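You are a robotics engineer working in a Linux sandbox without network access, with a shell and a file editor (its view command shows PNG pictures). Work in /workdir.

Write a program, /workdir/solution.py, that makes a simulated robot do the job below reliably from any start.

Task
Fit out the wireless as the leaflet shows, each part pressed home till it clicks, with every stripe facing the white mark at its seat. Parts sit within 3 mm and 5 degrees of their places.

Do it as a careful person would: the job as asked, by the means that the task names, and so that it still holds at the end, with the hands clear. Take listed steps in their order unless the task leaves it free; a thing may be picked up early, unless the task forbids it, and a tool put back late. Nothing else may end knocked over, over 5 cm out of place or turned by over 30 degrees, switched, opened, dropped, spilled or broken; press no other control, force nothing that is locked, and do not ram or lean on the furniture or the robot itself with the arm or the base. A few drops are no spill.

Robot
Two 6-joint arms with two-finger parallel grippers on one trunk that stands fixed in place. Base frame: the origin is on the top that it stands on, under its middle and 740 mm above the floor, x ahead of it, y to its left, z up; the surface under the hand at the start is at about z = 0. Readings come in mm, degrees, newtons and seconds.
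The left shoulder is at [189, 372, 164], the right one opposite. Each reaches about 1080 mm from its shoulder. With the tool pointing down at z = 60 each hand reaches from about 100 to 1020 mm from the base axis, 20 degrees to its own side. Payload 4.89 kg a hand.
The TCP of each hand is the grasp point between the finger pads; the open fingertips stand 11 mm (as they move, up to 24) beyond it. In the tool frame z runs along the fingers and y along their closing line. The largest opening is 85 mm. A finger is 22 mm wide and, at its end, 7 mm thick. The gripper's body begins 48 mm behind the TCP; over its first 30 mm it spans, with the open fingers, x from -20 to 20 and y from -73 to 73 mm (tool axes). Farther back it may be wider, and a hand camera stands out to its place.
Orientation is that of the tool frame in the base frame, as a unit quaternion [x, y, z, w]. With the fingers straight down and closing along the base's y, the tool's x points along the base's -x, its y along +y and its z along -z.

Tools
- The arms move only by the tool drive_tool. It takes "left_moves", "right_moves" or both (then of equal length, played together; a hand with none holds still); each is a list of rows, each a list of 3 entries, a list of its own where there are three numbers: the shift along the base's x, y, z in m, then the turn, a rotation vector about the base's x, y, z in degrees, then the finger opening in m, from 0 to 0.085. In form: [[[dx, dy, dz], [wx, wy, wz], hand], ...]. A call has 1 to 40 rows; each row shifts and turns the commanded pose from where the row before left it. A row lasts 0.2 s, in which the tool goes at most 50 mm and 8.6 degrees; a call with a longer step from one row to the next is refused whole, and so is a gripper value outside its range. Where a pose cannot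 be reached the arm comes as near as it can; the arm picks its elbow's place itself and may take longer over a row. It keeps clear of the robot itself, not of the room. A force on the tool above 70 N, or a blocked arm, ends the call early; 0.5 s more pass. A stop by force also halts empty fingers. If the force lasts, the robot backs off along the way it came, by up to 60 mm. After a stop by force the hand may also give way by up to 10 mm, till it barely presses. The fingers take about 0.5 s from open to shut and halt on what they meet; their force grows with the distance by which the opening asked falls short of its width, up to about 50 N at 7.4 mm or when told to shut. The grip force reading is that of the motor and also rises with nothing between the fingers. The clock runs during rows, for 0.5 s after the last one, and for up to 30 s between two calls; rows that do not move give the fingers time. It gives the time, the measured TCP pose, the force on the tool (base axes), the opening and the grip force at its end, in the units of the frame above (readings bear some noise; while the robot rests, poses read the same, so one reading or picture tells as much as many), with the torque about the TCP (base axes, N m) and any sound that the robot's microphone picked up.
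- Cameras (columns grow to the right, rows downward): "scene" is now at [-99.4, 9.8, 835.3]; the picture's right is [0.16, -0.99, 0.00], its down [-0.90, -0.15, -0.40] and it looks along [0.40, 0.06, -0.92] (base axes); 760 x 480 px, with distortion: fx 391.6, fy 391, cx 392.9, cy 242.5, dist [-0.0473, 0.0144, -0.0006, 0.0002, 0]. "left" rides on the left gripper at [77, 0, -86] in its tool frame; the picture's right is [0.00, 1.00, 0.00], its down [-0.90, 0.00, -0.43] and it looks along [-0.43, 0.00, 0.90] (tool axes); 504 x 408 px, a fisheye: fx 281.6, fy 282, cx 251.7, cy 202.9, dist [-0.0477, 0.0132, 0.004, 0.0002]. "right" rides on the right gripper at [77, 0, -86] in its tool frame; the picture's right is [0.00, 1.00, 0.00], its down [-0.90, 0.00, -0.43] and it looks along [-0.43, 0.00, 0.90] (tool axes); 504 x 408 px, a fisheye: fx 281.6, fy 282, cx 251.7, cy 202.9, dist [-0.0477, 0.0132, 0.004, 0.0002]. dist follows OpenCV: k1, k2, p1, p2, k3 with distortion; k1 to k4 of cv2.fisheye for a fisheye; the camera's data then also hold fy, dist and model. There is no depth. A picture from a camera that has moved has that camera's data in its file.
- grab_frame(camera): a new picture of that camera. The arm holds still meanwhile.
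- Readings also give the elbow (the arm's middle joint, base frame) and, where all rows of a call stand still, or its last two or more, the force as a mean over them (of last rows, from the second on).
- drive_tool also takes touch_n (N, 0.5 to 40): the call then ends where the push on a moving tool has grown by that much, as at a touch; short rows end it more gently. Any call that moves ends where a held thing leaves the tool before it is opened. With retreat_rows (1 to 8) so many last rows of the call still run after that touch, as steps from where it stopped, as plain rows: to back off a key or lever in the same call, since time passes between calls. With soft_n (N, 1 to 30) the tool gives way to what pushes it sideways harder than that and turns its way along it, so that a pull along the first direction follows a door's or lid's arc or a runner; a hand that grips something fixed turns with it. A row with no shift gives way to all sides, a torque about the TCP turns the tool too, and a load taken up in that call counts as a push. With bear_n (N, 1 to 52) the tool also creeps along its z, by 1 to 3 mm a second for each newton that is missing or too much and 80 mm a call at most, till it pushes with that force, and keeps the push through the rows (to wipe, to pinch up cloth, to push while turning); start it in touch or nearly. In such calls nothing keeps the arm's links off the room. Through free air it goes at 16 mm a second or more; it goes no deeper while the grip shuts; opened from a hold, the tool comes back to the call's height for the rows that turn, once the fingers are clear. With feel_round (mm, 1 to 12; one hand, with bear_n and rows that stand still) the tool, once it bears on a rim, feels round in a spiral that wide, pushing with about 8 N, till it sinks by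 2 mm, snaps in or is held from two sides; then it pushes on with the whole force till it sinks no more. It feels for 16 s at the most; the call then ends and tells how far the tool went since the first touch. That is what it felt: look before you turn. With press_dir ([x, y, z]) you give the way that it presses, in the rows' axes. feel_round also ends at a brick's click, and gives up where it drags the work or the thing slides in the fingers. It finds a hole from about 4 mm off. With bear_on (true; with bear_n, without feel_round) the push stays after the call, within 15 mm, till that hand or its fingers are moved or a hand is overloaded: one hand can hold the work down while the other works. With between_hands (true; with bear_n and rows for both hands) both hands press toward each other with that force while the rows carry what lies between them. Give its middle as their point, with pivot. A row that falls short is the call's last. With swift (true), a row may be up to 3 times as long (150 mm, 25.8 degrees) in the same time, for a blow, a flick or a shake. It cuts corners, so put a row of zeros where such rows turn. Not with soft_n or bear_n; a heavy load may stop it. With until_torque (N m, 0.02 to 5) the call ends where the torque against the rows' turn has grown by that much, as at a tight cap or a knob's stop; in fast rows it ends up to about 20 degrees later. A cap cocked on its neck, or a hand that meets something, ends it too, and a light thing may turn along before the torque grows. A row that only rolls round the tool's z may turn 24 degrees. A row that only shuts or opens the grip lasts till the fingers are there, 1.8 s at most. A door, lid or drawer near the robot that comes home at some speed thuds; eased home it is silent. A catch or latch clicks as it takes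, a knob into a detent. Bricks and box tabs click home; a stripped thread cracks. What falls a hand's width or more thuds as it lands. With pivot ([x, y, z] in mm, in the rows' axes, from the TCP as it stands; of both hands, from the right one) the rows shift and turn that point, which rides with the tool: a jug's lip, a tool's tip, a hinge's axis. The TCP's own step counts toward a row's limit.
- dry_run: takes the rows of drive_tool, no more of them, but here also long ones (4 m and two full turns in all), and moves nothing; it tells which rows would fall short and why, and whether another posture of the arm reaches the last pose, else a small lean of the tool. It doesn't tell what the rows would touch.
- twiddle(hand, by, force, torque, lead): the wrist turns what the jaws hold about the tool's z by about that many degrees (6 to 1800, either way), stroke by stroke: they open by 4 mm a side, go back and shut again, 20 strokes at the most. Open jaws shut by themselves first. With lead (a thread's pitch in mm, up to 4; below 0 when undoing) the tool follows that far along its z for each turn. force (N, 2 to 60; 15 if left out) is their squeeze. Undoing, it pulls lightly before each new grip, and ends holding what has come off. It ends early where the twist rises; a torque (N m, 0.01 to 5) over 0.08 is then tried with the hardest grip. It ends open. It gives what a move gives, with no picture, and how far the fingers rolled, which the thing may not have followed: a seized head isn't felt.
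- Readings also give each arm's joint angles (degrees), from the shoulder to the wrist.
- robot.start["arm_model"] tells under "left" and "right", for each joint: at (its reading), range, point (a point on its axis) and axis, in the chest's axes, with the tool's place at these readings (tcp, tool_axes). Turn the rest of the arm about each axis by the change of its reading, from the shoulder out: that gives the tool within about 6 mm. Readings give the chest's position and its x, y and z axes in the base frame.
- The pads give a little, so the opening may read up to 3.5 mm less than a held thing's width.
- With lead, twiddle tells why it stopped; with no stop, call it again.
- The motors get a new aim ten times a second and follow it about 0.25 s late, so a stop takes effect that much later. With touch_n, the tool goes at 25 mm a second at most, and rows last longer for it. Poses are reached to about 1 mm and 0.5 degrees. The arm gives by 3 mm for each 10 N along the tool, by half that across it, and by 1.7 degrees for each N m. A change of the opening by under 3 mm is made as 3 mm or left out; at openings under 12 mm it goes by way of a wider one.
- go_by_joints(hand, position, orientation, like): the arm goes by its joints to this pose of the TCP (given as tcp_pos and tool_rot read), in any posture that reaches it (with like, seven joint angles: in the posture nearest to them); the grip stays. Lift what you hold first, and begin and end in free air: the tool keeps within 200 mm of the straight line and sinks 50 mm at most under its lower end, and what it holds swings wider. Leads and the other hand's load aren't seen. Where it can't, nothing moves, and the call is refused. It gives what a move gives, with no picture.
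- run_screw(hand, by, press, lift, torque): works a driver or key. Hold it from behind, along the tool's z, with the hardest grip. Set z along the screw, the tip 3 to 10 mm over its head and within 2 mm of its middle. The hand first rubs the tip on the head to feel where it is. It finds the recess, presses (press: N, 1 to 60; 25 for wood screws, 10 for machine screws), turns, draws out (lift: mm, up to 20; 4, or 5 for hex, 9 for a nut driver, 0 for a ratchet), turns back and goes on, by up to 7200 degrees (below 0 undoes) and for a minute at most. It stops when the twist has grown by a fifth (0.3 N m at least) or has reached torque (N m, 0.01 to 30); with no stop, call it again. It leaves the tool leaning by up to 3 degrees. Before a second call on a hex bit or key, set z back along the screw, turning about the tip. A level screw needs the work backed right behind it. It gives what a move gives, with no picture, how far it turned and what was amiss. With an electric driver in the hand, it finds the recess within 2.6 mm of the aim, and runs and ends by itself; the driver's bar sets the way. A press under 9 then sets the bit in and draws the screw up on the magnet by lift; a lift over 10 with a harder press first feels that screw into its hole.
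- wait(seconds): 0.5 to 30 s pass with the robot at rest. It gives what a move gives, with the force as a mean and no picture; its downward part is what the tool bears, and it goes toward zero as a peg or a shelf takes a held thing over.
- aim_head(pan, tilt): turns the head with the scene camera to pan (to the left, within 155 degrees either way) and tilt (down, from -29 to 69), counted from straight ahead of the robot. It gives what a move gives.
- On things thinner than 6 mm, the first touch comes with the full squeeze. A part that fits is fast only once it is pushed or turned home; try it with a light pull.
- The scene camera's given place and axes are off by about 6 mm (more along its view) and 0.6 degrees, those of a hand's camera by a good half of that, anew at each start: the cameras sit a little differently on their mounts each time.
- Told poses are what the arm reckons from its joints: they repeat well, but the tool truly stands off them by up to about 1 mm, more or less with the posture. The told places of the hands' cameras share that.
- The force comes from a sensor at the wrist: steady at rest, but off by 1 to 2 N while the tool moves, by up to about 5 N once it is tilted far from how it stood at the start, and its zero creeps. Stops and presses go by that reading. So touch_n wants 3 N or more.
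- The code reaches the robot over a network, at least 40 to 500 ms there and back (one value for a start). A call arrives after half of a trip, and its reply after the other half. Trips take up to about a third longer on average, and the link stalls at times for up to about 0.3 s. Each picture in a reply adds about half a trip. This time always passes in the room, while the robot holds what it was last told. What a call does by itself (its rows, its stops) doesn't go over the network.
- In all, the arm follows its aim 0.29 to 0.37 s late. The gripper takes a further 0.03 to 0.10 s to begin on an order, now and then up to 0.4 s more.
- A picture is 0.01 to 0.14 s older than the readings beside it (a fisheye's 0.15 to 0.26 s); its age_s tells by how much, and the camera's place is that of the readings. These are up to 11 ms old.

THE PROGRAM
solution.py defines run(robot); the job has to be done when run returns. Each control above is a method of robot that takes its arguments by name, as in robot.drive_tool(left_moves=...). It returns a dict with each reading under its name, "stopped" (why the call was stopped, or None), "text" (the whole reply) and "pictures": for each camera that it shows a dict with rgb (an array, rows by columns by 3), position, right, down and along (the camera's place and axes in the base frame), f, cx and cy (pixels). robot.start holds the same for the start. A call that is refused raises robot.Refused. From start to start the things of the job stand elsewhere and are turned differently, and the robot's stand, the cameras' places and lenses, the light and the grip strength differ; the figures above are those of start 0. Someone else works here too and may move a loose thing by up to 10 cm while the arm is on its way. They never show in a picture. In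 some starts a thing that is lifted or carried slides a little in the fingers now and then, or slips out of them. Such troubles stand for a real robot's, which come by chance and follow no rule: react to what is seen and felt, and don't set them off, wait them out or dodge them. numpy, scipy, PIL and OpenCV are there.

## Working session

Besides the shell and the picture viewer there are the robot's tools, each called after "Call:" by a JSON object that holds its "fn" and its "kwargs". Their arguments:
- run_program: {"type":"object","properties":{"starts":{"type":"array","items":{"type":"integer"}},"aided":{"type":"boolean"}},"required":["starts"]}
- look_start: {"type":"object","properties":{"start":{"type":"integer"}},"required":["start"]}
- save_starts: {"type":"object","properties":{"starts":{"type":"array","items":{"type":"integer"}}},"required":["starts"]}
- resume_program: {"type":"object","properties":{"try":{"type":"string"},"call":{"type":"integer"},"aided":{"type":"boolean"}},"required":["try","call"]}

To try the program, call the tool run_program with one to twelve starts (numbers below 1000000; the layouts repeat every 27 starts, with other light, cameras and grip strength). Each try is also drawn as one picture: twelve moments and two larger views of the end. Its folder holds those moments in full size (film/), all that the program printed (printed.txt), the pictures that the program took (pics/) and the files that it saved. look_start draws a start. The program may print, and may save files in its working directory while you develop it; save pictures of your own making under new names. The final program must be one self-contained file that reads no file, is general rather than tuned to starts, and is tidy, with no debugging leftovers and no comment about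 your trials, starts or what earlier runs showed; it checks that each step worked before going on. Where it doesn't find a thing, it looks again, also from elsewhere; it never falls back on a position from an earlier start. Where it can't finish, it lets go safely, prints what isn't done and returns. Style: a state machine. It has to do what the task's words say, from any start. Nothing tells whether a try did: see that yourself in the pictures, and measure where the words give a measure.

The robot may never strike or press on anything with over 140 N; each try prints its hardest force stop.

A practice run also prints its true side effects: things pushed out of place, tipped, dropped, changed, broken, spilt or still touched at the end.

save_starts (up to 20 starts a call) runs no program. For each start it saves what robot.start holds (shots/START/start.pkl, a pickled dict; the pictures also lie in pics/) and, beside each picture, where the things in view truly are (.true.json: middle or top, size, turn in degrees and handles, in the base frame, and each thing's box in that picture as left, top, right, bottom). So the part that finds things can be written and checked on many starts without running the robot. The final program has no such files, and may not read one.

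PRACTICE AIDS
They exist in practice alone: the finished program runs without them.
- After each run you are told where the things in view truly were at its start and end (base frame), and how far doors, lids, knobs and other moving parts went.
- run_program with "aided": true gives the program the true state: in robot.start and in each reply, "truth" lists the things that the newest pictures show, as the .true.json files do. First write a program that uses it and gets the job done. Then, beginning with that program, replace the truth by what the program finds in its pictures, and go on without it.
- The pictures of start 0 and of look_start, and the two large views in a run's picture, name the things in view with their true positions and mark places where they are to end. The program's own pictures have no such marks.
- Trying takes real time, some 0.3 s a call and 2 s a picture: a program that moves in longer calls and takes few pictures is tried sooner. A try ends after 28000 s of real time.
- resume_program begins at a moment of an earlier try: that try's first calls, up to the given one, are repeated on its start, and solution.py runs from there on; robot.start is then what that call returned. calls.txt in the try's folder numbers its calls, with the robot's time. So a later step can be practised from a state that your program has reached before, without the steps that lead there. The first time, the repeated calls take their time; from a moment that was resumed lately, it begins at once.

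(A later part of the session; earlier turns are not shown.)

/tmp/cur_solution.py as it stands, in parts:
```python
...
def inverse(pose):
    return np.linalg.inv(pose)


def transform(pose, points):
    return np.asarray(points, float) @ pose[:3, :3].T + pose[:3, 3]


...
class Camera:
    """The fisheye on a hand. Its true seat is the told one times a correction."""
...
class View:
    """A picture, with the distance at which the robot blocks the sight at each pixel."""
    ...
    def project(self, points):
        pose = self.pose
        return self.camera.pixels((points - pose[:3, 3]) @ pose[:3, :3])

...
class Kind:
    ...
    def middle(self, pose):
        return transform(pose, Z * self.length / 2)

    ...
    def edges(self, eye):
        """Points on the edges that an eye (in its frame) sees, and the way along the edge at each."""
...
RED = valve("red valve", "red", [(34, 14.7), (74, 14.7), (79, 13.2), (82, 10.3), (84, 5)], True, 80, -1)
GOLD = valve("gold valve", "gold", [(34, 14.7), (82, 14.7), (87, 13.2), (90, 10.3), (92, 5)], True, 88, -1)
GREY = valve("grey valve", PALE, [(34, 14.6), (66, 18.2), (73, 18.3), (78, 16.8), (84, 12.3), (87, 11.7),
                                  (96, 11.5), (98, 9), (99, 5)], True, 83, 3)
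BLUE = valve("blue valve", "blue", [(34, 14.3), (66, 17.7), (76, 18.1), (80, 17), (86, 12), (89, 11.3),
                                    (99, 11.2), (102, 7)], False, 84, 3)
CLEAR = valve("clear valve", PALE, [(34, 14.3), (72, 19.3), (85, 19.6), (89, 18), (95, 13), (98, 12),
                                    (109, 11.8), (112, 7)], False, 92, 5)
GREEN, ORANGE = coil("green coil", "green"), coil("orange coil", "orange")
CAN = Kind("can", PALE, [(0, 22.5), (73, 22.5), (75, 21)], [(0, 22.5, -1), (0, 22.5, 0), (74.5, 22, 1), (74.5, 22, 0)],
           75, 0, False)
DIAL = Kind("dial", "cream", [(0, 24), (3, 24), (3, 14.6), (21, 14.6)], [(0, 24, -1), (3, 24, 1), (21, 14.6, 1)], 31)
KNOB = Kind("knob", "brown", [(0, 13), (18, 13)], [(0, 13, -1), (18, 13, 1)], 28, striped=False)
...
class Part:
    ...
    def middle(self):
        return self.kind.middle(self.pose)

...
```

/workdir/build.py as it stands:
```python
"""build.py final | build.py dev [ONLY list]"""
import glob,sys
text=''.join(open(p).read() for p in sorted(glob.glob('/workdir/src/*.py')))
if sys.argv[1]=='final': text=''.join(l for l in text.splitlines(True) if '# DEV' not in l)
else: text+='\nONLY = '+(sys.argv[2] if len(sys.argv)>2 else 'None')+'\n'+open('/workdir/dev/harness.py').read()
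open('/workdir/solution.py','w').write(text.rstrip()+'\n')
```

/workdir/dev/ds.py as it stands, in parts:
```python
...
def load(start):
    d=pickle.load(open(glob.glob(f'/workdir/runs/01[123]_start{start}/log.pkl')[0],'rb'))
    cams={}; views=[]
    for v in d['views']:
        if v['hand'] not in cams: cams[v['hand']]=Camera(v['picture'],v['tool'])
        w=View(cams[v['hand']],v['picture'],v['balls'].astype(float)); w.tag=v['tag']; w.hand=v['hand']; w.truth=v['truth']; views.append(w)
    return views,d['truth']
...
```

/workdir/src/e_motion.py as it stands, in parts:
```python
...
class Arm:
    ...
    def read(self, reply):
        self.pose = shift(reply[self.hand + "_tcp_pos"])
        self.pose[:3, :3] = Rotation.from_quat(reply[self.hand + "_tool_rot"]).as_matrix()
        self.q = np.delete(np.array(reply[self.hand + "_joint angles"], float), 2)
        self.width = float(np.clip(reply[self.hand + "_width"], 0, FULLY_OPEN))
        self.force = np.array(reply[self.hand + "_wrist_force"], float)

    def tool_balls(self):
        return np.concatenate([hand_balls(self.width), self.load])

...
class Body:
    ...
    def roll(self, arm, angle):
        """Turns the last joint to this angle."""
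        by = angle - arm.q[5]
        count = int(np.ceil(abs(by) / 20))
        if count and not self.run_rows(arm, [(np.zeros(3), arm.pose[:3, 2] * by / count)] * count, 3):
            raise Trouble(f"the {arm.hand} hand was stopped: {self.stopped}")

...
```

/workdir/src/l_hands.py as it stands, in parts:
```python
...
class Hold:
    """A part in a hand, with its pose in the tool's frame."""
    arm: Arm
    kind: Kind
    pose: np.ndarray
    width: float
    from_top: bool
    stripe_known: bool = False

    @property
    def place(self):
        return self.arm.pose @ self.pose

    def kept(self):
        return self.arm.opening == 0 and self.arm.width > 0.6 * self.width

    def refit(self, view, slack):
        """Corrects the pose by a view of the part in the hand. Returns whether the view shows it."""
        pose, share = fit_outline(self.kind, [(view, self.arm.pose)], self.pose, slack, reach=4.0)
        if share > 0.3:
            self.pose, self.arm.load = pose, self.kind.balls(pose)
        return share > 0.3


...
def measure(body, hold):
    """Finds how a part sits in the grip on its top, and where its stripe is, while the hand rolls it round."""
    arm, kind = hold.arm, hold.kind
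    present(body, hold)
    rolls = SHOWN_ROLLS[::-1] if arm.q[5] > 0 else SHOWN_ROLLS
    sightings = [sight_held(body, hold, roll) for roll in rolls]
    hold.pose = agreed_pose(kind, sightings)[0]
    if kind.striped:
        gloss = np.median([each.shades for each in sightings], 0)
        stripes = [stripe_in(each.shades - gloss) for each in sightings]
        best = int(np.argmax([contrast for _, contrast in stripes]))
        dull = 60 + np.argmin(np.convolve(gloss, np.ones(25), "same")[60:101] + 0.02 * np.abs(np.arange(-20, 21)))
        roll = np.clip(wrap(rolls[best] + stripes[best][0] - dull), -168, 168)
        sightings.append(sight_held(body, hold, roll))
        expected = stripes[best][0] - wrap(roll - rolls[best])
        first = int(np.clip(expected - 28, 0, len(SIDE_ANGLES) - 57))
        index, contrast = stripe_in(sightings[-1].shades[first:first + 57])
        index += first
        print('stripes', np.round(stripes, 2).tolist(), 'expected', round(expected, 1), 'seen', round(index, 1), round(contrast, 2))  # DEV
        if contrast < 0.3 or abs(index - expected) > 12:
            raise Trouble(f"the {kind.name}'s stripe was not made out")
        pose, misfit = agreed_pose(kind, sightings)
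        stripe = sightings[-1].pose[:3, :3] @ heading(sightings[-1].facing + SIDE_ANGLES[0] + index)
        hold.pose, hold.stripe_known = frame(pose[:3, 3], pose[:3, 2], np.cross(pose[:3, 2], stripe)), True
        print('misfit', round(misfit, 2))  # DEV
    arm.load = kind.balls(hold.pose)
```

```bash
cd /workdir && cat dev/harness.py dev/mock.py dev/mocktest.py dev/world.py dev/ds.py; ls runs | tr '\n' ' '
```

```text
# ================= development harness (not part of the final program)
import pickle, time, resource, os
_look = Body.look
LOG = []
TRUTH = {}
def _state(): return getattr(Job, 'now', '')
def look(self, arm):
    reply = self.robot.grab_frame(camera=arm.hand); picture = reply["pictures"][arm.hand]
    balls = np.concatenate([each.balls(tool=hand_balls(each.width))[0] for each in self.arms])
    job = Job.me; hold = job.hold
    LOG.append(dict(hand=arm.hand, state=_state(), step=job.step and job.step.kind.name, picture={k: v for k, v in picture.items() if k != 'rgb'}, balls=balls.astype(np.float32),
                    tools={a.hand: a.pose.copy() for a in self.arms}, correction=arm.camera.correction.copy(), truth=reply.get('truth'), case=job.bench.case,
                    hold=hold and (hold.arm.hand, hold.kind.name, hold.pose.copy()), part=job.part and job.part.pose))
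    Job.truth = reply.get('truth') or []
    view = View(arm.camera, picture, balls); view.n = len(LOG) - 1
    return view
Body.look = look
_rows = Body.run_rows
def run_rows(self, arm, steps, rest=2, **o):
    real = self.robot.drive_tool
    def drive(**k):
        r = real(**k); Job.t = r['time']
        if r.get('heard') and 'snap' not in str(r['heard']): print('   HEARD', r['heard'], r['time'])
        if r['stopped'] and 'touch_n' not in k: print('   STOP', r['stopped'][:160], r['time'])
        return r
    class R: drive_tool = staticmethod(drive)
    keep, self.robot = self.robot, R
    try: return _rows(self, arm, steps, rest, **o)
    finally: self.robot = keep
Body.run_rows = run_rows
def _wrap(name):
    f = getattr(Job, name)
    def g(self):
        Job.now = name
        if name == 'next_step' or VERBOSE: print(f'[{getattr(Job, "t", 0):.0f}s cpu{time.process_time():.0f} #{len(LOG)}] {name}', (self.to_do[0].kind.name if self.to_do else '') if name == 'next_step' else '')
        out = f(self)
        if name == 'inspect' or (name == 'come_over_seat' and VERBOSE):
            ts = [t for t in Job.truth if self.step.kind.name.split()[0] in t['name'] and 'tilt' in t and 'rack' not in t['name']]
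            cs = [t for t in Job.truth if 'case' in t['name']]
            if ts and cs and name == 'inspect':
                C = upright([*cs[0]['centre'][:2], 0], cs[0]['yaw']); t = min(ts, key=lambda t: np.linalg.norm(transform(inverse(C), t['centre'])[:2] - self.step.foot[:2]))
                print('   TRUTH', np.round(transform(inverse(C), t['centre']) - self.step.foot - Z * self.step.kind.length / 2, 1), 'yaw', wrap(t['yaw'] - cs[0]['yaw']), 'tilt', t['tilt'])
        return out
    g.__name__ = name
    setattr(Job, name, g)
VERBOSE = True
for _n in ('start survey next_step search approach grasp pass_to_top pass_back measure lay_down come_over_seat lower press inspect recover finish').split(): _wrap(_n)
def run(robot):
    import sys, builtins
    np.set_printoptions(suppress=True, linewidth=200)
    out = open('trace.txt', 'w', buffering=1); real = builtins.print
    def pr(*a, **k):
        real(*a, **k, file=out)
        if str(a[0]).startswith('Not done') or ': ' in str(a[0])[:20]: real(str(a[0])[:110])
    globals()['print'] = pr
    Job.me = job = Job(robot)
    if ONLY: job.to_do = [STEPS[i] for i in ONLY]
    try: job.run()
    finally:
        pickle.dump(LOG, open('log.pkl', 'wb'))
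        real('end', getattr(Job, 't', 0), 'cpu', round(time.process_time()), 'MB', resource.getrusage(0).ru_maxrss // 1024)
"""kinematic stand-in for the robot (no pictures)"""
import pickle,json,numpy as np
from scipy.spatial.transform import Rotation as Rot
class Mock:
    class Refused(Exception): pass
    def __init__(s,S,start,truth=None):
        s.S=S; s.start=pickle.load(open(f'/workdir/shots/{start}/start.pkl','rb')); s.r=dict(s.start); s.t=0; s.truth=truth or json.load(open(f'/workdir/shots/{start}/pics/000_scene.true.json'))['things']
        s.pose={}; s.mount={}; s.calls=0; s.hold={}
        for h in('left','right'):
            P=np.eye(4); P[:3,3]=s.start[h+'_tcp_pos']; P[:3,:3]=Rot.from_quat(s.start[h+'_tool_rot']).as_matrix(); s.pose[h]=P
            s.mount[h]=np.linalg.inv(P)@S['picture_pose'](s.start['pictures'][h])
    def drive_tool(s,left_moves=None,right_moves=None,**k):
        s.r=dict(s.r); s.r['stopped']=None; s.calls+=1
        for h,rows in(('left',left_moves),('right',right_moves)):
            if not rows: continue
            assert len(rows)<=40
            P=s.pose[h]
            for d,w,o in rows:
                assert np.linalg.norm(d)<=.05 and (np.linalg.norm(w)<=8.6 or np.linalg.norm(w)<=24 and np.linalg.norm(d)<1e-6),(d,w)
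                P=P.copy(); P[:3,3]+=np.array(d)*1000; P[:3,:3]=Rot.from_rotvec(w,degrees=True).as_matrix()@P[:3,:3]; s.t+=.2
            s.t+=.8; s.pose[h]=P; q=s.S['joint_angles'](h,P)[0]; assert not np.isnan(q[0]),P
            s.r[h+'_tcp_pos']=P[:3,3]; s.r[h+'_tool_rot']=Rot.from_matrix(P[:3,:3]).as_quat(); s.r[h+'_joint angles']=np.insert(q,2,0); s.r[h+'_width']=o*1000 if o>0 else s.hold[h]
        s.r['time']=s.t
        return s.r
    def grab_frame(s,camera):
        C=s.pose[camera]@s.mount[camera]; p=dict(s.start['pictures'][camera]); p.update(position=C[:3,3],right=C[:3,0],down=C[:3,1],along=C[:3,2]); s.t+=1
        return dict(pictures={camera:p},truth=s.truth)
import sys
_a=sys.argv[1:]; sys.argv=sys.argv[:1]
exec(open('/workdir/dev/world.py').read())
import collections
rng=np.random.default_rng(int(_a[1]) if len(_a)>1 else 0)
Bench.find_parts_near=lambda self,view,point,*a,**k:[p for p in self.loose_parts() if p.pose is not None]
Hold.refit=lambda self,*a:True
Lookout.case_stayed=lambda *a:True
class V: pass
Body.look=lambda self,arm:(setattr(self.robot,'t',self.robot.t+1),V())[1]
mouth_darkness=lambda *a:rng.choice([0,1.])
_take=take
def take(body,arm,kind,grip,from_top):
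    body.robot.hold[arm.hand]=grip.width-.4; return _take(body,arm,kind,grip,from_top)
def measure(body,hold):
    present(body,hold)
    for r in (SHOWN_ROLLS[::-1] if hold.arm.q[5]>0 else SHOWN_ROLLS): body.roll(hold.arm,r); body.look(hold.arm)
    if hold.kind.striped:
        body.roll(hold.arm,rng.uniform(-165,165))
        if not hold.stripe_known: hold.pose=hold.pose@turn(Z*rng.uniform(0,360)); hold.stripe_known=True
dial_turned=lambda views,pose:(pose,1)
fit_outline=lambda k,s,p,*a,**kw:(p,1)
shade_round=lambda v,p,a:np.zeros(len(a))
def lower(self): self.body.feel(self.hold.arm,self.over_seat(0),5); self.body.heard='snap'; self.weight=0; return self.press
Job.lower=lower
cpu=collections.Counter(); cnt=collections.Counter(); sim=collections.Counter()
_p=print
for st in eval(_a[0]):
    b,body=world(st); job=Job(body.robot); job.bench,job.body=b,body; job.lookout=Lookout(body,b); msgs=[]
    for a in body.arms: b.make_room_for(a.balls()[0]); body.glide(a,shift(Z*(370-a.pose[2,3]))@a.pose)
    state=job.next_step; t0=time.process_time(); print=lambda *a:None
    while state:
        n=state.__name__; t=time.process_time(); s=body.robot.t
        if n in('pass_back','lay_down'): msgs.append(f'{job.step.kind.name}:{n}')
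        if n=='search': msgs.append('SEARCH'); job.part.pose=keep; job.troubles+=3; state=job.approach; continue
        if job.part is not None and job.part.pose is not None: keep=job.part.pose
        try: state=state()
        except Trouble as e:
            msgs.append(f'{job.step.kind.name}:{n}:{e}'); job.troubles+=1
            if isinstance(e,Lost): job.lose_part()
            state=job.finish if job.troubles>10 else job.recover
        cpu[n]+=time.process_time()-t; cnt[n]+=1; sim[n]+=body.robot.t-s
    print=_p; print(st,f't{body.robot.t:.0f} cpu{time.process_time()-t0:.0f}',[s.kind.name for s in job.undone],[f'{m} x{c}' if c>1 else m for m,c in collections.Counter(msgs).items()],flush=True)
print({n:(cnt[n],round(cpu[n]/cnt[n],2),round(sim[n]/cnt[n],1)) for n in cnt})
exec(open('/workdir/dev/ds.py').read())
exec(open('/workdir/dev/mock.py').read())
K={'red':RED,'gold':GOLD,'grey':GREY,'blue':BLUE,'clear':CLEAR,'green':GREEN,'orange':ORANGE,'screening':CAN,'tuning':DIAL,'fluted':KNOB}
poses=pickle.load(open('/workdir/dev/poses.pkl','rb')); calib=pickle.load(open('/workdir/dev/calib.pkl','rb'))
def world(st):
    T=pickle.load(open(glob.glob(f'/workdir/runs/01[123]_start{st}/log.pkl')[0],'rb'))['truth']
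    b=Bench(); b.unexplored=[]; b.case=calib[st][0]; up=lambda t:upright([*t['centre'][:2],0],t['yaw'])
    b.fixtures[LEAFLET]=up(tfind(T,'leaflet')[0]); c=[t for t in T if 'coffer' in t['name']][0]; b.fixtures[COFFER]=upright([*c['centre'][:2],0],-84)
    b.fixtures[RACKS[0]]=up(tfind(T,'long valve rack')[0])@shift(-30*X); b.fixtures[RACKS[1]]=up(tfind(T,'short valve rack')[0])
    b.right=c['centre'][1]-220; b.left=max(540,c['centre'][1]+1135)
    order=[RED,GOLD,GREY,BLUE,CLEAR,GREEN,ORANGE,CAN,DIAL,KNOB]
    b.parts=sorted([Part(K[n],shift(np.r_[(c-K[n].middle(P))[:2],0])@P) for n,P,c in poses[st]],key=lambda p:order.index(p.kind))
    return b,Body(Mock(globals(),st),b)
import glob,pickle,sys,time,numpy as np,cv2
from PIL import Image
_src=''.join(open(p).read() for p in sorted(glob.glob('/workdir/src/*.py')))
open('/tmp/cur_solution.py','w').write(_src)
exec(compile(_src,'/tmp/cur_solution.py','exec'))
def load(start):
    d=pickle.load(open(glob.glob(f'/workdir/runs/01[123]_start{start}/log.pkl')[0],'rb'))
    cams={}; views=[]
    for v in d['views']:
        if v['hand'] not in cams: cams[v['hand']]=Camera(v['picture'],v['tool'])
        w=View(cams[v['hand']],v['picture'],v['balls'].astype(float)); w.tag=v['tag']; w.hand=v['hand']; w.truth=v['truth']; views.append(w)
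    return views,d['truth']
def save(img,name='a'): Image.fromarray(np.clip(img,0,255).astype(np.uint8)).save(f'/workdir/v/{name}.png')
def tile(ims,cols):
    h=max(i.shape[0] for i in ims); w=max(i.shape[1] for i in ims); rows=(len(ims)+cols-1)//cols
    o=np.zeros((rows*h,cols*w,3),np.uint8)
    for k,i in enumerate(ims):
        i=np.clip(i,0,255); i=i if i.ndim==3 else np.repeat(i[...,None],3,2)
        o[k//cols*h:k//cols*h+i.shape[0],k%cols*w:k%cols*w+i.shape[1]]=i
    return o
def label(im,t,c=(0,255,0)):
    im=np.ascontiguousarray(np.clip(im,0,255).astype(np.uint8)); cv2.putText(im,str(t),(2,11),0,.4,c,1); return im
PAL=dict(wood=(90,70,40),rack=(255,150,200),cream=(255,255,120),black=(0,0,0),grey=(140,140,140),glass=(150,230,230),white=(255,255,255),red=(255,0,0),gold=(230,180,0),green=(0,220,0),orange=(255,110,0),blue=(0,60,255),brown=(140,0,140))
def paint(m): return sum(m.shares[k][...,None]*np.array(c) for k,c in PAL.items()).transpose(1,0,2)[::-1,::-1]
def tfind(T,n): return [t for t in T if n in t['name'] and 'tilt' in t]
AREA=(-60,790,-880,880)
def calibrated(st,verbose=False):
    views,T=load(st); cv=[v for v in views if v.tag=='case']
    m=Map([v for v in views if v.tag=='survey'],PLATE,AREA,5)
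    sc,p=m.best(CASE_PATTERN,15,np.arange(0,360,8))
    marks=[socket_landmark(*s) for s in SOCKETS]
    c0=upright([p[0],p[1],0],p[2]); case=fit_case(cv,c0,marks,calibrate=True)
    if verbose:
        t=tfind(cv[0].truth,'case')[0]; e=fit_case.errors
        print(st,'coarse %.2f'%sc,np.round(p-[*t['centre'][:2],0],0)[:2],round(wrap(p[2]-t['yaw'])),'fine',None if case is None else (np.round(case[:2,3]-t['centre'][:2],1),round(wrap(bearing(case[:3,0])-t['yaw']),2)),len(e),'med %.2f max %.2f'%(np.median(e),e.max()),np.round(fit_case.x[3:],1))
    return views,T,case
def cal(st):
    views,T=load(st); case,c=pickle.load(open('/workdir/dev/calib.pkl','rb'))[st]
    for v in views: v.camera.correction=c[v.hand]
    return views,T,case
def closes(views):
    out=[]
    for v in views:
        if v.tag.startswith('close'):
            n=v.tag[6:]; ts=[t for t in (v.truth or []) if t['name']==n and 'tilt' in t]
            aim=lambda t:np.linalg.norm(v.project(np.array(t['centre'],float))-[252,135])
            if ts: out.append((v,min(ts,key=aim)))
    return out
003_start9 004_start9 005_start9 006_start9 007_start36 008_start36 009_start0 009_start1 009_start2 010_start8 011_start0 011_start1 011_start2 011_start3 011_start4 011_start5 011_start6 011_start7 011_start8 012_start10 012_start11 012_start12 012_start13 012_start14 012_start15 012_start16 012_start17 012_start9 013_start18 013_start19 013_start20 013_start21 013_start22 013_start23 013_start24 013_start25 013_start26 
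```

```bash
cd /workdir && python3 - <<'E'
import re
p='src/e_motion.py'; s=open(p).read()
s=s.replace('''    def tool_balls(self):''','''    @property
    def roll(self):
        """How far the last joint is turned about the tool's z."""
        return -self.side * self.q[5]

    def tool_balls(self):''')
s=s.replace('''        """Turns the last joint to this angle."""
        by = angle - arm.q[5]''','''        """Rolls the hand to this angle of its last joint."""
        by = angle - arm.roll''')
open(p,'w').write(s)
p='src/l_hands.py'; s=open(p).read()
s=s.replace("if arm.q[5] > 0 else","if arm.roll > 0 else")
open(p,'w').write(s)
E
sed -i 's/hold.arm.q\[5\]>0/hold.arm.roll>0/' dev/mocktest.py
(OMP_NUM_THREADS=1 timeout 550 python3 dev/mocktest.py "[0,1,2,3]" > /tmp/m1.txt 2>&1 &) ; OMP_NUM_THREADS=1 timeout 550 python3 dev/mocktest.py "[9,10,11]"; cat /tmp/m1.txt
```

```text
9 t823 cpu22 [] ['clear valve:pass_back']
10 t791 cpu18 [] ['orange coil:pass_back']
11 t636 cpu23 ['green coil', 'can'] ['green coil:approach:no free way for the right arm x8']
{'next_step': (39, 0.0, 0.0), 'approach': (42, 0.57, 7.6), 'grasp': (34, 0.14, 8.2), 'pass_to_top': (27, 0.29, 18.9), 'measure': (27, 0.27, 16.2), 'come_over_seat': (36, 0.31, 7.1), 'lower': (34, 0.0, 2.0), 'press': (34, 0.0, 4.0), 'inspect': (34, 0.18, 5.8), 'pass_back': (2, 0.59, 14.4), 'finish': (3, 0.0, 0.0), 'recover': (8, 0.01, 1.2)}
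0 t760 cpu25 [] []
1 t805 cpu27 [] ['gold valve:lay_down']
```

```bash
cd /workdir && sleep 30; cat /tmp/m1.txt; python3 build.py dev "[0,2,5,7,9,10]" && python3 -c "import solution"
```

```text
0 t760 cpu25 [] []
1 t805 cpu27 [] ['gold valve:lay_down']
2 t779 cpu23 [] []
3 t765 cpu20 [] []
{'next_step': (52, 0.0, 0.0), 'approach': (49, 0.63, 9.3), 'grasp': (49, 0.25, 8.2), 'pass_to_top': (36, 0.37, 19.0), 'measure': (36, 0.27, 16.3), 'come_over_seat': (48, 0.4, 8.3), 'lower': (48, 0.0, 2.0), 'press': (48, 0.0, 4.0), 'inspect': (48, 0.18, 5.8), 'finish': (4, 0.0, 0.0), 'lay_down': (1, 0.08, 8.2)}
```

Call:
{"fn": "run_program", "kwargs": {"starts": [0,9,10], "aided": true}}

```text
start 0: the program ran to its end; ended at 921 s after 413 calls; force stops 0; side effects: none; picture: runs/014_start0/film.png
truly, at the start (base frame, mm): wireless case middle [336.0, 135.0, 33.0], turned -90.0 degrees; red valve middle [195.0, 508.0, 15.0], turned 22.0 degrees; gold valve middle [320.0, 346.0, 15.0], turned 13.0 degrees; grey valve middle [267.0, 610.0, 21.0], turned 56.0 degrees; clear valve middle [426.0, -360.0, 19.0], turned 66.0 degrees; blue valve middle [149.0, 164.0, 17.0], turned -154.0 degrees; green coil middle [401.0, 453.0, 15.0], turned 109.0 degrees; screening can middle [171.0, 269.0, 22.0], turned 114.0 degrees; orange coil middle [391.0, -251.0, 15.0], turned -88.0 degrees; screening can middle [417.0, -163.0, 22.0], turned 108.0 degrees; fluted knob middle [157.0, 353.0, 9.0], turned -176.0 degrees; fluted knob middle [139.0, -44.0, 9.0], turned 81.0 degrees; tuning dial middle [118.0, -276.0, 11.0], turned 154.0 degrees; wireless leaflet middle [606.0, 204.0, 133.0], turned -97.0 degrees; stall preserve middle [491.0, 1026.0, 53.0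], turned -91.0 degrees; short valve rack middle [266.0, -165.0, 11.0], turned -90.0 degrees
truly, at the end (base frame, mm): wireless case middle [336.0, 135.0, 33.0], turned -90.0 degrees; red valve middle [388.0, 255.0, 97.0], turned -88.0 degrees; gold valve middle [320.0, 346.0, 15.0], turned 13.0 degrees; grey valve middle [388.0, 135.0, 104.0], turned -89.0 degrees; clear valve middle [426.0, -360.0, 19.0], turned 66.0 degrees; blue valve middle [149.0, 164.0, 17.0], turned -154.0 degrees; green coil middle [296.0, 255.0, 84.0], turned -89.0 degrees; screening can middle [171.0, 269.0, 22.0], turned 114.0 degrees; orange coil middle [391.0, -251.0, 15.0], turned -88.0 degrees; screening can middle [417.0, -163.0, 22.0], turned 108.0 degrees; fluted knob middle [291.0, 195.0, 63.0], turned 179.0 degrees; fluted knob middle [139.0, -44.0, 9.0], turned 81.0 degrees; tuning dial middle [296.0, 135.0, 65.0], turned -91.0 degrees; long valve rack middle [266.0, 450.0, 11.0], turned -90.0 degrees; wireless leaflet middle [606.0, 204.0, 133.0], turned -97.0 degrees; short valve rack middle [266.0, -165.0, 11.0], turned -90.0 degrees
truly, parts that move: coffer lid turns from 0 (shut) to 100 (open) degrees: -0 at the start, -0 to -0 on the way, -0 at the end
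grasp: the can is seen at another place each time
grasp: the can is seen at another place each time
grasp: the can is seen at another place each time
grasp: the can is seen at another place each time
grasp: the can is seen at another place each time
grasp: the can is seen at another place each time
grasp: the can is seen at another place each time
grasp: the can is seen at another place each time
grasp: the fingers missed the dial
approach: the knob is not where it was
approach: no grip on the knob
Not done: can at LONG
end 920.6 cpu 66 MB 564

start 9: the program crashed; ended at 193 s after 81 calls; force stops 0; side effects: valve red is still touched; picture: runs/014_start9/film.png
truly, at the start (base frame, mm): wireless case middle [391.0, -46.0, 33.0], turned -86.0 degrees; red valve middle [181.0, 228.0, 15.0], turned 94.0 degrees; gold valve middle [427.0, 390.0, 15.0], turned -33.0 degrees; grey valve middle [222.0, 398.0, 18.0], turned 156.0 degrees; clear valve middle [136.0, -102.0, 19.0], turned -105.0 degrees; blue valve middle [438.0, -515.0, 17.0], turned -87.0 degrees; green coil middle [424.0, 280.0, 15.0], turned 116.0 degrees; screening can middle [421.0, 186.0, 22.0], turned -73.0 degrees; orange coil middle [542.0, -306.0, 15.0], turned -55.0 degrees; screening can middle [402.0, -295.0, 22.0], turned 146.0 degrees; fluted knob middle [353.0, 284.0, 9.0], turned -64.0 degrees; fluted knob middle [196.0, -249.0, 9.0], turned 155.0 degrees; tuning dial middle [320.0, -466.0, 11.0], turned -110.0 degrees; wireless leaflet middle [626.0, -21.0, 133.0], turned -91.0 degrees; coffer lid middle [645.0, -475.0, 59.0], turned to -0.0 degrees (shut 0.0, open 100.0); short valve rack middle [266.0, -315.0, 11.0], turned -90.0 degrees
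truly, at the end (base frame, mm): wireless case middle [391.0, -45.0, 33.0], turned -86.0 degrees; red valve middle [434.0, 80.0, 161.0], turned -86.0 degrees; gold valve middle [427.0, 390.0, 15.0], turned -33.0 degrees; grey valve middle [222.0, 398.0, 18.0], turned 156.0 degrees; clear valve middle [136.0, -102.0, 19.0], turned -105.0 degrees; blue valve middle [438.0, -515.0, 17.0], turned -87.0 degrees; green coil middle [424.0, 280.0, 15.0], turned 116.0 degrees; screening can middle [421.0, 186.0, 22.0], turned -73.0 degrees; orange coil middle [542.0, -306.0, 15.0], turned -55.0 degrees; screening can middle [402.0, -295.0, 22.0], turned 146.0 degrees; fluted knob middle [353.0, 284.0, 9.0], turned -64.0 degrees; fluted knob middle [196.0, -249.0, 9.0], turned 155.0 degrees; tuning dial middle [320.0, -466.0, 11.0], turned -110.0 degrees; wireless leaflet middle [626.0, -21.0, 133.0], turned -91.0 degrees; long valve rack middle [266.0, 300.0, 11.0], turned -90.0 degrees
truly, parts that move: coffer lid turns from 0 (shut) to 100 (open) degrees: -0 at the start, -0 to -0 on the way, -0 at the end
lower: the red valve does not go in
end 192.5 cpu 14 MB 557
Traceback (most recent call last):
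  File "solution.py", line 2256, in run
    try: job.run()
         ~~~~~~~^^
  File "solution.py", line 1881, in run
    state = state()
  File "solution.py", line 2234, in g
    out = f(self)
  File "solution.py", line 2061, in measure
    measure(self.body, self.hold)
    ~~~~~~~^^^^^^^^^^^^^^^^^^^^^^
  File "solution.py", line 1811, in measure
    present(body, hold)
    ~~~~~~~^^^^^^^^^^^^
  File "solution.py", line 1762, in present
    goals = list(itertools.islice(body.viewpoints([arm.other], target, [150, 180], sights, extras, swept), 4))
                                  ~~~~~~~~~~~~~~~^^^^^^^^^^^^^^^^^^^^^^^^^^^^^^^^^^^^^^^^^^^^^^^^^^^^^^^^
  File "solution.py", line 731, in viewpoints
    return (option[-2:] for option in heapq.merge(*map(options, arms)))
                                      ~~~~~~~~~~~^^^^^^^^^^^^^^^^^^^^^
  File "solution.py", line 716, in options
    poses = arm.camera.aims(target, distances, sights, yaws)
  File "solution.py", line 356, in aims
    return (lines[:, None] @ spins(yaws) @ inverse(sight)).reshape(-1, 4, 4)
            ~~~~~~~~~~~~~~~^~~~~~~~~~~~~
ValueError: matmul: Input operand 1 has a mismatch in its core dimension 0, with gufunc signature (n?,k),(k,m?)->(n?,m?) (size 4 is different from 1)

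start 10: the program crashed; ended at 188 s after 78 calls; force stops 0; side effects: valve red is still touched; picture: runs/014_start10/film.png
truly, at the start (base frame, mm): wireless case middle [336.0, 35.0, 33.0], turned -90.0 degrees; red valve middle [378.0, 346.0, 15.0], turned 103.0 degrees; gold valve middle [188.0, 300.0, 15.0], turned 46.0 degrees; grey valve middle [168.0, 244.0, 18.0], turned 107.0 degrees; clear valve middle [450.0, -178.0, 19.0], turned -83.0 degrees; blue valve middle [198.0, -132.0, 17.0], turned -179.0 degrees; green coil middle [488.0, 298.0, 15.0], turned 99.0 degrees; screening can middle [377.0, 262.0, 22.0], turned 29.0 degrees; orange coil middle [506.0, -298.0, 15.0], turned -151.0 degrees; screening can middle [343.0, -186.0, 22.0], turned -178.0 degrees; fluted knob middle [499.0, 355.0, 9.0], turned 107.0 degrees; fluted knob middle [376.0, -285.0, 9.0], turned 77.0 degrees; tuning dial middle [153.0, -272.0, 11.0], turned -7.0 degrees; wireless leaflet middle [630.0, 30.0, 133.0], turned -90.0 degrees; coffer lid middle [645.0, -425.0, 59.0], turned to -0.0 degrees (shut 0.0, open 100.0); spares coffer middle [646.0, -425.0, 28.0], turned -84.0 degrees
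truly, at the end (base frame, mm): wireless case middle [336.0, 35.0, 33.0], turned -90.0 degrees; red valve middle [388.0, 156.0, 164.0], turned -88.0 degrees; gold valve middle [188.0, 300.0, 15.0], turned 46.0 degrees; grey valve middle [168.0, 244.0, 18.0], turned 107.0 degrees; clear valve middle [450.0, -178.0, 19.0], turned -83.0 degrees; blue valve middle [198.0, -132.0, 17.0], turned -179.0 degrees; green coil middle [488.0, 298.0, 15.0], turned 99.0 degrees; screening can middle [377.0, 262.0, 22.0], turned 29.0 degrees; orange coil middle [506.0, -298.0, 15.0], turned -151.0 degrees; screening can middle [343.0, -186.0, 22.0], turned -178.0 degrees; fluted knob middle [499.0, 355.0, 9.0], turned 107.0 degrees; fluted knob middle [376.0, -285.0, 9.0], turned 77.0 degrees; tuning dial middle [153.0, -272.0, 11.0], turned -7.0 degrees; long valve rack middle [277.0, 371.0, 11.0], turned -86.0 degrees; wireless leaflet middle [630.0, 30.0, 133.0], turned -90.0 degrees
truly, parts that move: coffer lid turns from 0 (shut) to 100 (open) degrees: -0 at the start, -0 to -0 on the way, -0 at the end
lower: the red valve does not go in
end 188.2 cpu 13 MB 413
Traceback (most recent call last):
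  File "solution.py", line 2256, in run
    try: job.run()
         ~~~~~~~^^
  File "solution.py", line 1881, in run
    state = state()
  File "solution.py", line 2234, in g
    out = f(self)
  File "solution.py", line 2061, in measure
    measure(self.body, self.hold)
    ~~~~~~~^^^^^^^^^^^^^^^^^^^^^^
  File "solution.py", line 1811, in measure
    present(body, hold)
    ~~~~~~~^^^^^^^^^^^^
  File "solution.py", line 1762, in present
    goals = list(itertools.islice(body.viewpoints([arm.other], target, [150, 180], sights, extras, swept), 4))
                                  ~~~~~~~~~~~~~~~^^^^^^^^^^^^^^^^^^^^^^^^^^^^^^^^^^^^^^^^^^^^^^^^^^^^^^^^
  File "solution.py", line 731, in viewpoints
    return (option[-2:] for option in heapq.merge(*map(options, arms)))
                                      ~~~~~~~~~~~^^^^^^^^^^^^^^^^^^^^^
  File "solution.py", line 716, in options
    poses = arm.camera.aims(target, distances, sights, yaws)
  File "solution.py", line 356, in aims
    return (lines[:, None] @ spins(yaws) @ inverse(sight)).reshape(-1, 4, 4)
            ~~~~~~~~~~~~~~~^~~~~~~~~~~~~
ValueError: matmul: Input operand 1 has a mismatch in its core dimension 0, with gufunc signature (n?,k),(k,m?)->(n?,m?) (size 4 is different from 1)
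```

```bash
cd /workdir && cat runs/014_start0/trace.txt; for s in 9 10; do echo == $s; cat runs/014_start$s/trace.txt; done
```

```text
[0s cpu1 #0] start 
[3s cpu1 #0] survey 
[94s cpu11 #17] next_step red valve
[94s cpu11 #17] approach 
[109s cpu13 #18] grasp 
[120s cpu13 #19] pass_to_top 
[143s cpu14 #21] measure 
stripes [[77.6, 0.01], [144.67, 0.18], [128.82, 0.03]] expected 65.0 seen 56.4 1.14
misfit 0.01
[157s cpu15 #25] come_over_seat 
[163s cpu15 #26] lower 
touch at 1.7 [ 0.5 -0.2  1.9] 
[170s cpu15 #27] press 
  push 1.5 [-0.7 -0.1 10.8] 
  push 0.2 [-5.   0.7 18.6] snap
[177s cpu15 #27] inspect 
inspect red valve 0.91 [0.5 0.1 0.1] -0.0
   TRUTH [-0.   0.   0.5] yaw 2.0 tilt 0
[183s cpu15 #28] next_step grey valve
[183s cpu15 #28] approach 
[189s cpu16 #29] grasp 
[198s cpu16 #30] pass_to_top 
[222s cpu16 #32] measure 
stripes [[96.18, 0.07], [86.9, 0.09], [135.72, 0.57]] expected 64.0 seen 58.8 1.16
misfit 0.28
[234s cpu17 #36] come_over_seat 
[238s cpu17 #37] lower 
touch at 2.2 [0.3 0.4 1. ] 
[247s cpu17 #38] press 
  push 2.1 [ 0.  -0.8  9.2] 
  push 1.9 [-0.4 -0.7 18.1] 
  push 0.4 [-1.7 -3.4 25. ] snap
[256s cpu17 #38] inspect 
inspect grey valve 0.88 [ 0.4 -0.9  1.8] 1.0
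   TRUTH [0. 0. 0.] yaw 1.0 tilt 0
[266s cpu18 #39] next_step green coil
[266s cpu18 #39] approach 
[275s cpu18 #40] grasp 
[284s cpu18 #41] pass_to_top 
[306s cpu19 #43] measure 
stripes [[61.08, 1.27], [124.61, 0.03], [13.27, 0.02]] expected 64.0 seen 63.5 1.1
misfit 0.0
[320s cpu19 #47] come_over_seat 
[328s cpu20 #48] lower 
touch at 2.9 [0.6 0.1 1.9] 
[338s cpu20 #49] press 
  push 2.8 [-0.2 -0.9  9.6] 
  push 2.7 [-1.  -3.  18.2] 
  push 2.6 [-2.4 -2.2 25.5] 
  push 1.7 [-4.3 -5.9 32.5] snap
[348s cpu20 #49] inspect 
inspect green coil 0.67 [-0.1  0.3  0.6] -1.0
   TRUTH [-0. -0.  0.] yaw 1.0 tilt 0
[354s cpu21 #50] next_step can
[354s cpu21 #50] approach 
[362s cpu21 #52] grasp 
[362s cpu21 #52] approach 
[373s cpu22 #54] grasp 
[373s cpu22 #54] approach 
[385s cpu23 #56] grasp 
[385s cpu23 #56] approach 
[396s cpu24 #58] grasp 
grasp: the can is seen at another place each time
[396s cpu24 #58] recover 
[397s cpu24 #58] approach 
[408s cpu25 #60] grasp 
[408s cpu25 #60] approach 
[420s cpu26 #62] grasp 
[420s cpu26 #62] approach 
[431s cpu27 #64] grasp 
[431s cpu27 #64] approach 
[442s cpu28 #66] grasp 
grasp: the can is seen at another place each time
[442s cpu28 #66] recover 
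[444s cpu28 #66] approach 
[455s cpu28 #68] grasp 
[455s cpu29 #68] approach 
[466s cpu29 #70] grasp 
[466s cpu30 #70] approach 
[478s cpu30 #72] grasp 
[478s cpu30 #72] approach 
[489s cpu31 #74] grasp 
grasp: the can is seen at another place each time
[489s cpu31 #74] recover 
[490s cpu31 #74] approach 
[501s cpu32 #76] grasp 
[501s cpu32 #76] approach 
[512s cpu33 #78] grasp 
[512s cpu33 #78] approach 
[524s cpu33 #80] grasp 
[524s cpu34 #80] approach 
[535s cpu34 #82] grasp 
grasp: the can is seen at another place each time
[535s cpu34 #82] recover 
[536s cpu34 #82] approach 
[547s cpu35 #84] grasp 
[547s cpu35 #84] approach 
[559s cpu36 #86] grasp 
[559s cpu36 #86] approach 
[570s cpu37 #88] grasp 
[570s cpu37 #88] approach 
[581s cpu37 #90] grasp 
grasp: the can is seen at another place each time
[581s cpu37 #90] recover 
[582s cpu37 #90] approach 
[593s cpu38 #92] grasp 
[593s cpu38 #92] approach 
[605s cpu39 #94] grasp 
[605s cpu39 #94] approach 
[616s cpu40 #96] grasp 
[616s cpu40 #96] approach 
[628s cpu41 #98] grasp 
grasp: the can is seen at another place each time
[628s cpu41 #98] recover 
[629s cpu41 #98] approach 
[640s cpu42 #100] grasp 
[640s cpu42 #100] approach 
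[652s cpu43 #102] grasp 
[652s cpu43 #102] approach 
[663s cpu44 #104] grasp 
[663s cpu44 #104] approach 
[674s cpu45 #106] grasp 
grasp: the can is seen at another place each time
[674s cpu45 #106] recover 
[676s cpu45 #106] approach 
[687s cpu46 #108] grasp 
[687s cpu46 #108] approach 
[698s cpu47 #110] grasp 
[698s cpu47 #110] approach 
[710s cpu47 #112] grasp 
[710s cpu48 #112] approach 
[721s cpu48 #114] grasp 
grasp: the can is seen at another place each time
[721s cpu49 #114] recover 
[722s cpu49 #114] next_step dial
[722s cpu49 #114] approach 
[732s cpu49 #115] grasp 
grasp: the fingers missed the dial
[740s cpu49 #115] recover 
[744s cpu50 #115] approach 
[748s cpu50 #116] grasp 
[748s cpu50 #116] approach 
[751s cpu50 #117] grasp 
[760s cpu50 #118] come_over_seat 
[765s cpu50 #119] lower 
touch at 1.4 [ 0.4 -0.5  2.5] 
[774s cpu50 #120] press 
  push 1.3 [-2.1  0.4 12.7] 
  push 1.1 [-4.8  2.4 24. ] 
  push 0.1 [-7.6  3.6 30.2] snap
[782s cpu50 #120] inspect 
inspect dial 0.98 [ 0.1 -0.9  4.9] -1.0
   TRUTH [ 0.  -0.   0.5] yaw -1.0 tilt 0
[784s cpu51 #121] next_step knob
[784s cpu51 #121] approach 
approach: the knob is not where it was
[795s cpu53 #122] recover 
[796s cpu53 #122] approach 
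[796s cpu53 #122] search 
[802s cpu53 #123] approach 
[802s cpu53 #123] search 
[857s cpu60 #135] approach 
approach: no grip on the knob
[857s cpu62 #135] recover 
[865s cpu62 #135] approach 
[865s cpu62 #135] search 
[870s cpu62 #136] approach 
[883s cpu64 #137] grasp 
[883s cpu65 #137] approach 
[888s cpu65 #138] grasp 
[897s cpu66 #139] come_over_seat 
[900s cpu66 #140] lower 
touch at 1.2 [-0.5  0.9 -0.3] 
[910s cpu66 #141] press 
  push 0.8 [-1.2 -1.2  6.6] 
  push 0.3 [-2.6 -3.3 15.1] 
  push -0.8 [-3.9 -5.2 23. ] snap
[918s cpu66 #141] inspect 
inspect knob 1.0 [ 0.2 -0.3  0.2] 0.0
   TRUTH [-0. -0.  0.] yaw -91.0 tilt 0
[921s cpu66 #142] next_step 
[921s cpu66 #142] finish 
Not done: can at LONG
== 9
[0s cpu1 #0] start 
[3s cpu1 #0] survey 
[106s cpu11 #17] next_step red valve
[106s cpu11 #17] approach 
[123s cpu12 #18] grasp 
[131s cpu12 #19] pass_to_top 
[150s cpu12 #21] measure 
stripes [[101.93, 0.05], [82.66, 0.08], [117.01, 1.14]] expected 77.0 seen 73.5 1.13
misfit 0.75
[160s cpu13 #25] come_over_seat 
[166s cpu13 #26] lower 
touch at 6.6 [-0.6  0.2  0.9] 
felt 6.1 [0.4 0.7] [-4.1 -3.8  7.7] None
lower: the red valve does not go in
[190s cpu13 #27] recover 
[192s cpu13 #27] measure 
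== 10
[0s cpu1 #0] start 
[3s cpu1 #0] survey 
[108s cpu10 #18] next_step red valve
[108s cpu10 #18] approach 
[120s cpu11 #19] grasp 
[130s cpu11 #20] pass_to_top 
[150s cpu11 #22] measure 
stripes [[107.91, 1.11], [123.99, 0.03], [92.0, 0.02]] expected 64.0 seen 61.2 1.09
misfit 0.05
[165s cpu12 #26] come_over_seat 
[170s cpu12 #27] lower 
touch at 5.7 [-0.2  0.6  1. ] 
   STOP stopped in row 3 (right hand): it sank and bears again, or is held from two sides; the commanded pose is now the measured one 185.6
felt 5.9 [-0.8  3.4] [-0.1 -1.3  1. ] stopped in row 3 (right hand): it sank and bears again, or is held from two sides; the commanded pose is now the measured one
lower: the red valve does not go in
[186s cpu12 #28] recover 
[188s cpu12 #28] measure 
```

```bash
cd /workdir && cat > dev/rl.py <<'E'
"""run-log tools: exec(open('dev/rl.py').read())"""
exec(open('/workdir/dev/ds.py').read())
np.set_printoptions(suppress=True,linewidth=200,precision=2)
KN={k.name:k for k in (RED,GOLD,GREY,BLUE,CLEAR,GREEN,ORANGE,CAN,DIAL,KNOB)}
def rlog(name):
    d=glob.glob(f'/workdir/runs/{name}*')[0] if not name.startswith('/') else name
    L=pickle.load(open(d+'/log.pkl','rb')); pics=sorted(p for p in glob.glob(d+'/pics/*.png') if not p.split('/')[-1].startswith('000'))
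    return L,pics
def rview(L,pics,i):
    e=L[i]; p=dict(e['picture'],rgb=np.array(Image.open(pics[i]).convert('RGB')))
    cam=Camera(p,e['tools'][e['hand']]); cam.correction=[x for x in L if x['hand']==e['hand']][-1]['correction']
    return View(cam,p,e['balls'].astype(float))
def tname(k): return {'can':'screening can','dial':'tuning dial','knob':'fluted knob'}.get(k.name,k.name)
def truth_of(e,kind,near):
    ts=[t for t in e['truth'] or [] if t['name']==tname(kind)]
    return min(ts,key=lambda t:np.linalg.norm(np.array(t['centre'])-near)) if ts else None
def draw(view,kind,pose,z=2,col=(0,255,0),im=None,half=110):
    im=cv2.resize(view.rgb,None,fx=z,fy=z,interpolation=cv2.INTER_CUBIC) if im is None else im
    pts,_=kind.edges(transform(inverse(pose),view.eye))
    for p in view.project(transform(pose,pts)): cv2.circle(im,tuple(int(v) for v in np.round((p+.5)*z-.5)),1 if z>2 else 0,col,-1)
    return im
def crop(im,view,point,half,z):
    c=(view.project(np.array(point,float))*z).astype(int); h=half*z
    im=np.pad(im,((h,h),(h,h),(0,0))); c=np.clip(c,0,np.array(im.shape[1::-1])-2*h); return im[c[1]:c[1]+2*h,c[0]:c[0]+2*h]
E
cat > /tmp/t/a1.py <<'E'
exec(open('/workdir/dev/rl.py').read())
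for n in ('014_start0','014_start9','014_start10'):
    L,pics=rlog(n); print(n,len(L),len(pics),pics[0])
    for i,e in enumerate(L):
        if e['hold']:
            h,k,P=e['hold']; k=KN[k]; W=e['tools'][h]@P; t=truth_of(e,k,k.middle(W))
            if t: print(i,e['state'],e['hand'],k.name,'err(part frame)',(np.array(t['centre'])-k.middle(W))@W[:3,:3],'pose z',P[2,3].round(1),t['yaw'],t['tilt'])
print(L[20]['truth'][1])
E
python3 /tmp/t/a1.py
```

```text
014_start0 142 142 /workdir/runs/014_start0/pics/003_left.png
18 grasp right red valve err(part frame) [ 0.49  0.04 -2.01] pose z 30.7 26.0 90
19 pass_to_top right red valve err(part frame) [ 0.93 -0.8  -1.83] pose z 31.1 173.0 45
20 pass_to_top left red valve err(part frame) [ 0.42 -1.49 -0.94] pose z 31.4 173.0 45
21 measure right red valve err(part frame) [ 0.22 -0.36 -1.95] pose z 80.0 143.0 45
22 measure right red valve err(part frame) [ 0.49  0.36 -2.11] pose z 80.0 15.0 45
23 measure right red valve err(part frame) [ 0.67 -0.06 -1.77] pose z 80.0 -86.0 45
24 measure right red valve err(part frame) [-0.07 -0.59  0.02] pose z 81.5 -51.0 45
25 come_over_seat left red valve err(part frame) [ 0.09 -0.1  -0.06] pose z 81.5 -88.0 2
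26 lower left red valve err(part frame) [-0.5   0.3  -0.36] pose z 81.5 -89.0 2
29 grasp left grey valve err(part frame) [ 2.02 -0.02 -3.69] pose z 14.1 57.0 97
30 pass_to_top left grey valve err(part frame) [-0.47 -0.22 -0.67] pose z 6.1 113.0 46
31 pass_to_top right grey valve err(part frame) [-2.12 -0.38  0.07] pose z 5.0 113.0 46
32 measure left grey valve err(part frame) [ 0.55 -0.86 -1.86] pose z 83.0 27.0 46
33 measure left grey valve err(part frame) [ 0.12 -1.06 -1.56] pose z 83.0 147.0 46
34 measure left grey valve err(part frame) [-0.49 -1.79 -1.67] pose z 83.0 -108.0 45
35 measure left grey valve err(part frame) [ 0.27  0.2  -0.75] pose z 84.1 -161.0 46
36 come_over_seat right grey valve err(part frame) [-0.33 -0.39 -0.53] pose z 84.1 -89.0 1
37 lower right grey valve err(part frame) [-0.34 -0.42 -0.54] pose z 84.1 -89.0 1
40 grasp left green coil err(part frame) [-0.36 -0.07 -0.86] pose z 14.2 107.0 93
41 pass_to_top left green coil err(part frame) [-2.6  -0.22  0.39] pose z 11.4 93.0 42
42 pass_to_top right green coil err(part frame) [-2.46 -0.22  1.6 ] pose z 9.2 93.0 42
43 measure left green coil err(part frame) [-0.57 -0.58  2.9 ] pose z 67.0 -161.0 44
44 measure left green coil err(part frame) [ 0.16 -0.98  1.81] pose z 67.0 65.0 46
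45 measure left green coil err(part frame) [-0.59  0.01  1.91] pose z 67.0 -45.0 47
46 measure left green coil err(part frame) [ 0.48  0.06 -1.02] pose z 64.0 -160.0 43
47 come_over_seat right green coil err(part frame) [-0.01 -0.76 -0.91] pose z 63.4 -89.0 0
48 lower right green coil err(part frame) [-0.09  0.09 -1.2 ] pose z 63.4 -89.0 1
117 grasp left dial err(part frame) [0.06 0.32 0.1 ] pose z 31.0 154.0 0
118 come_over_seat left dial err(part frame) [-0.26  0.6   0.37] pose z 31.0 -90.0 0
119 lower left dial err(part frame) [0.14 0.2  0.27] pose z 31.0 -90.0 0
138 grasp right knob err(part frame) [-0.82  0.91  0.32] pose z 29.5 -176.0 0
139 come_over_seat right knob err(part frame) [-0.08  0.69  1.13] pose z 29.8 -180.0 1
140 lower right knob err(part frame) [-0.38  1.29  0.93] pose z 29.8 -180.0 1
014_start9 27 27 /workdir/runs/014_start9/pics/003_left.png
18 grasp right red valve err(part frame) [ 0.1  -0.07  0.03] pose z 14.2 95.0 91
19 pass_to_top right red valve err(part frame) [-1.97 -0.02 -0.54] pose z 13.5 -167.0 45
20 pass_to_top left red valve err(part frame) [-1.69 -0.42 -0.22] pose z 14.1 -167.0 45
21 measure right red valve err(part frame) [ 0.05 -0.29 -1.12] pose z 80.0 -144.0 45
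22 measure right red valve err(part frame) [-0.44 -2.19 -0.77] pose z 80.0 109.0 44
23 measure right red valve err(part frame) [ 1.33 -2.81 -2.91] pose z 80.0 -25.0 47
24 measure right red valve err(part frame) [ 0.13 -0.1  -3.81] pose z 79.6 -53.0 47
25 come_over_seat left red valve err(part frame) [ 0.95  0.35 -5.74] pose z 80.7 -85.0 1
26 lower left red valve err(part frame) [ 0.23 -0.07 -5.94] pose z 80.7 -85.0 0
014_start10 28 28 /workdir/runs/014_start10/pics/003_left.png
19 grasp left red valve err(part frame) [ 0.29 -0.13 -0.73] pose z 14.2 97.0 90
20 pass_to_top left red valve err(part frame) [-0.63  1.13 -0.96] pose z 14.3 -91.0 45
21 pass_to_top right red valve err(part frame) [-0.58  0.86 -1.23] pose z 14.6 -92.0 45
22 measure left red valve err(part frame) [ 0.58 -0.23 -2.77] pose z 80.0 -156.0 44
23 measure left red valve err(part frame) [ 0.73 -0.24 -2.48] pose z 80.0 -21.0 44
24 measure left red valve err(part frame) [-0.39 -0.45 -2.49] pose z 80.0 91.0 44
25 measure left red valve err(part frame) [-0.68  0.66 -0.46] pose z 82.0 171.0 44
26 come_over_seat right red valve err(part frame) [-0.7  -0.34 -0.42] pose z 82.1 -88.0 0
27 lower right red valve err(part frame) [-0.5  -0.64 -3.72] pose z 82.1 -88.0 0
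{'name': 'red valve', 'centre': [389.0, 269.0, 151.0], 'size': [31.0, 31.0, 91.0], 'yaw': -91.0, 'tilt': 45, 'foot_top_z': [107.0, 195.0]}
```

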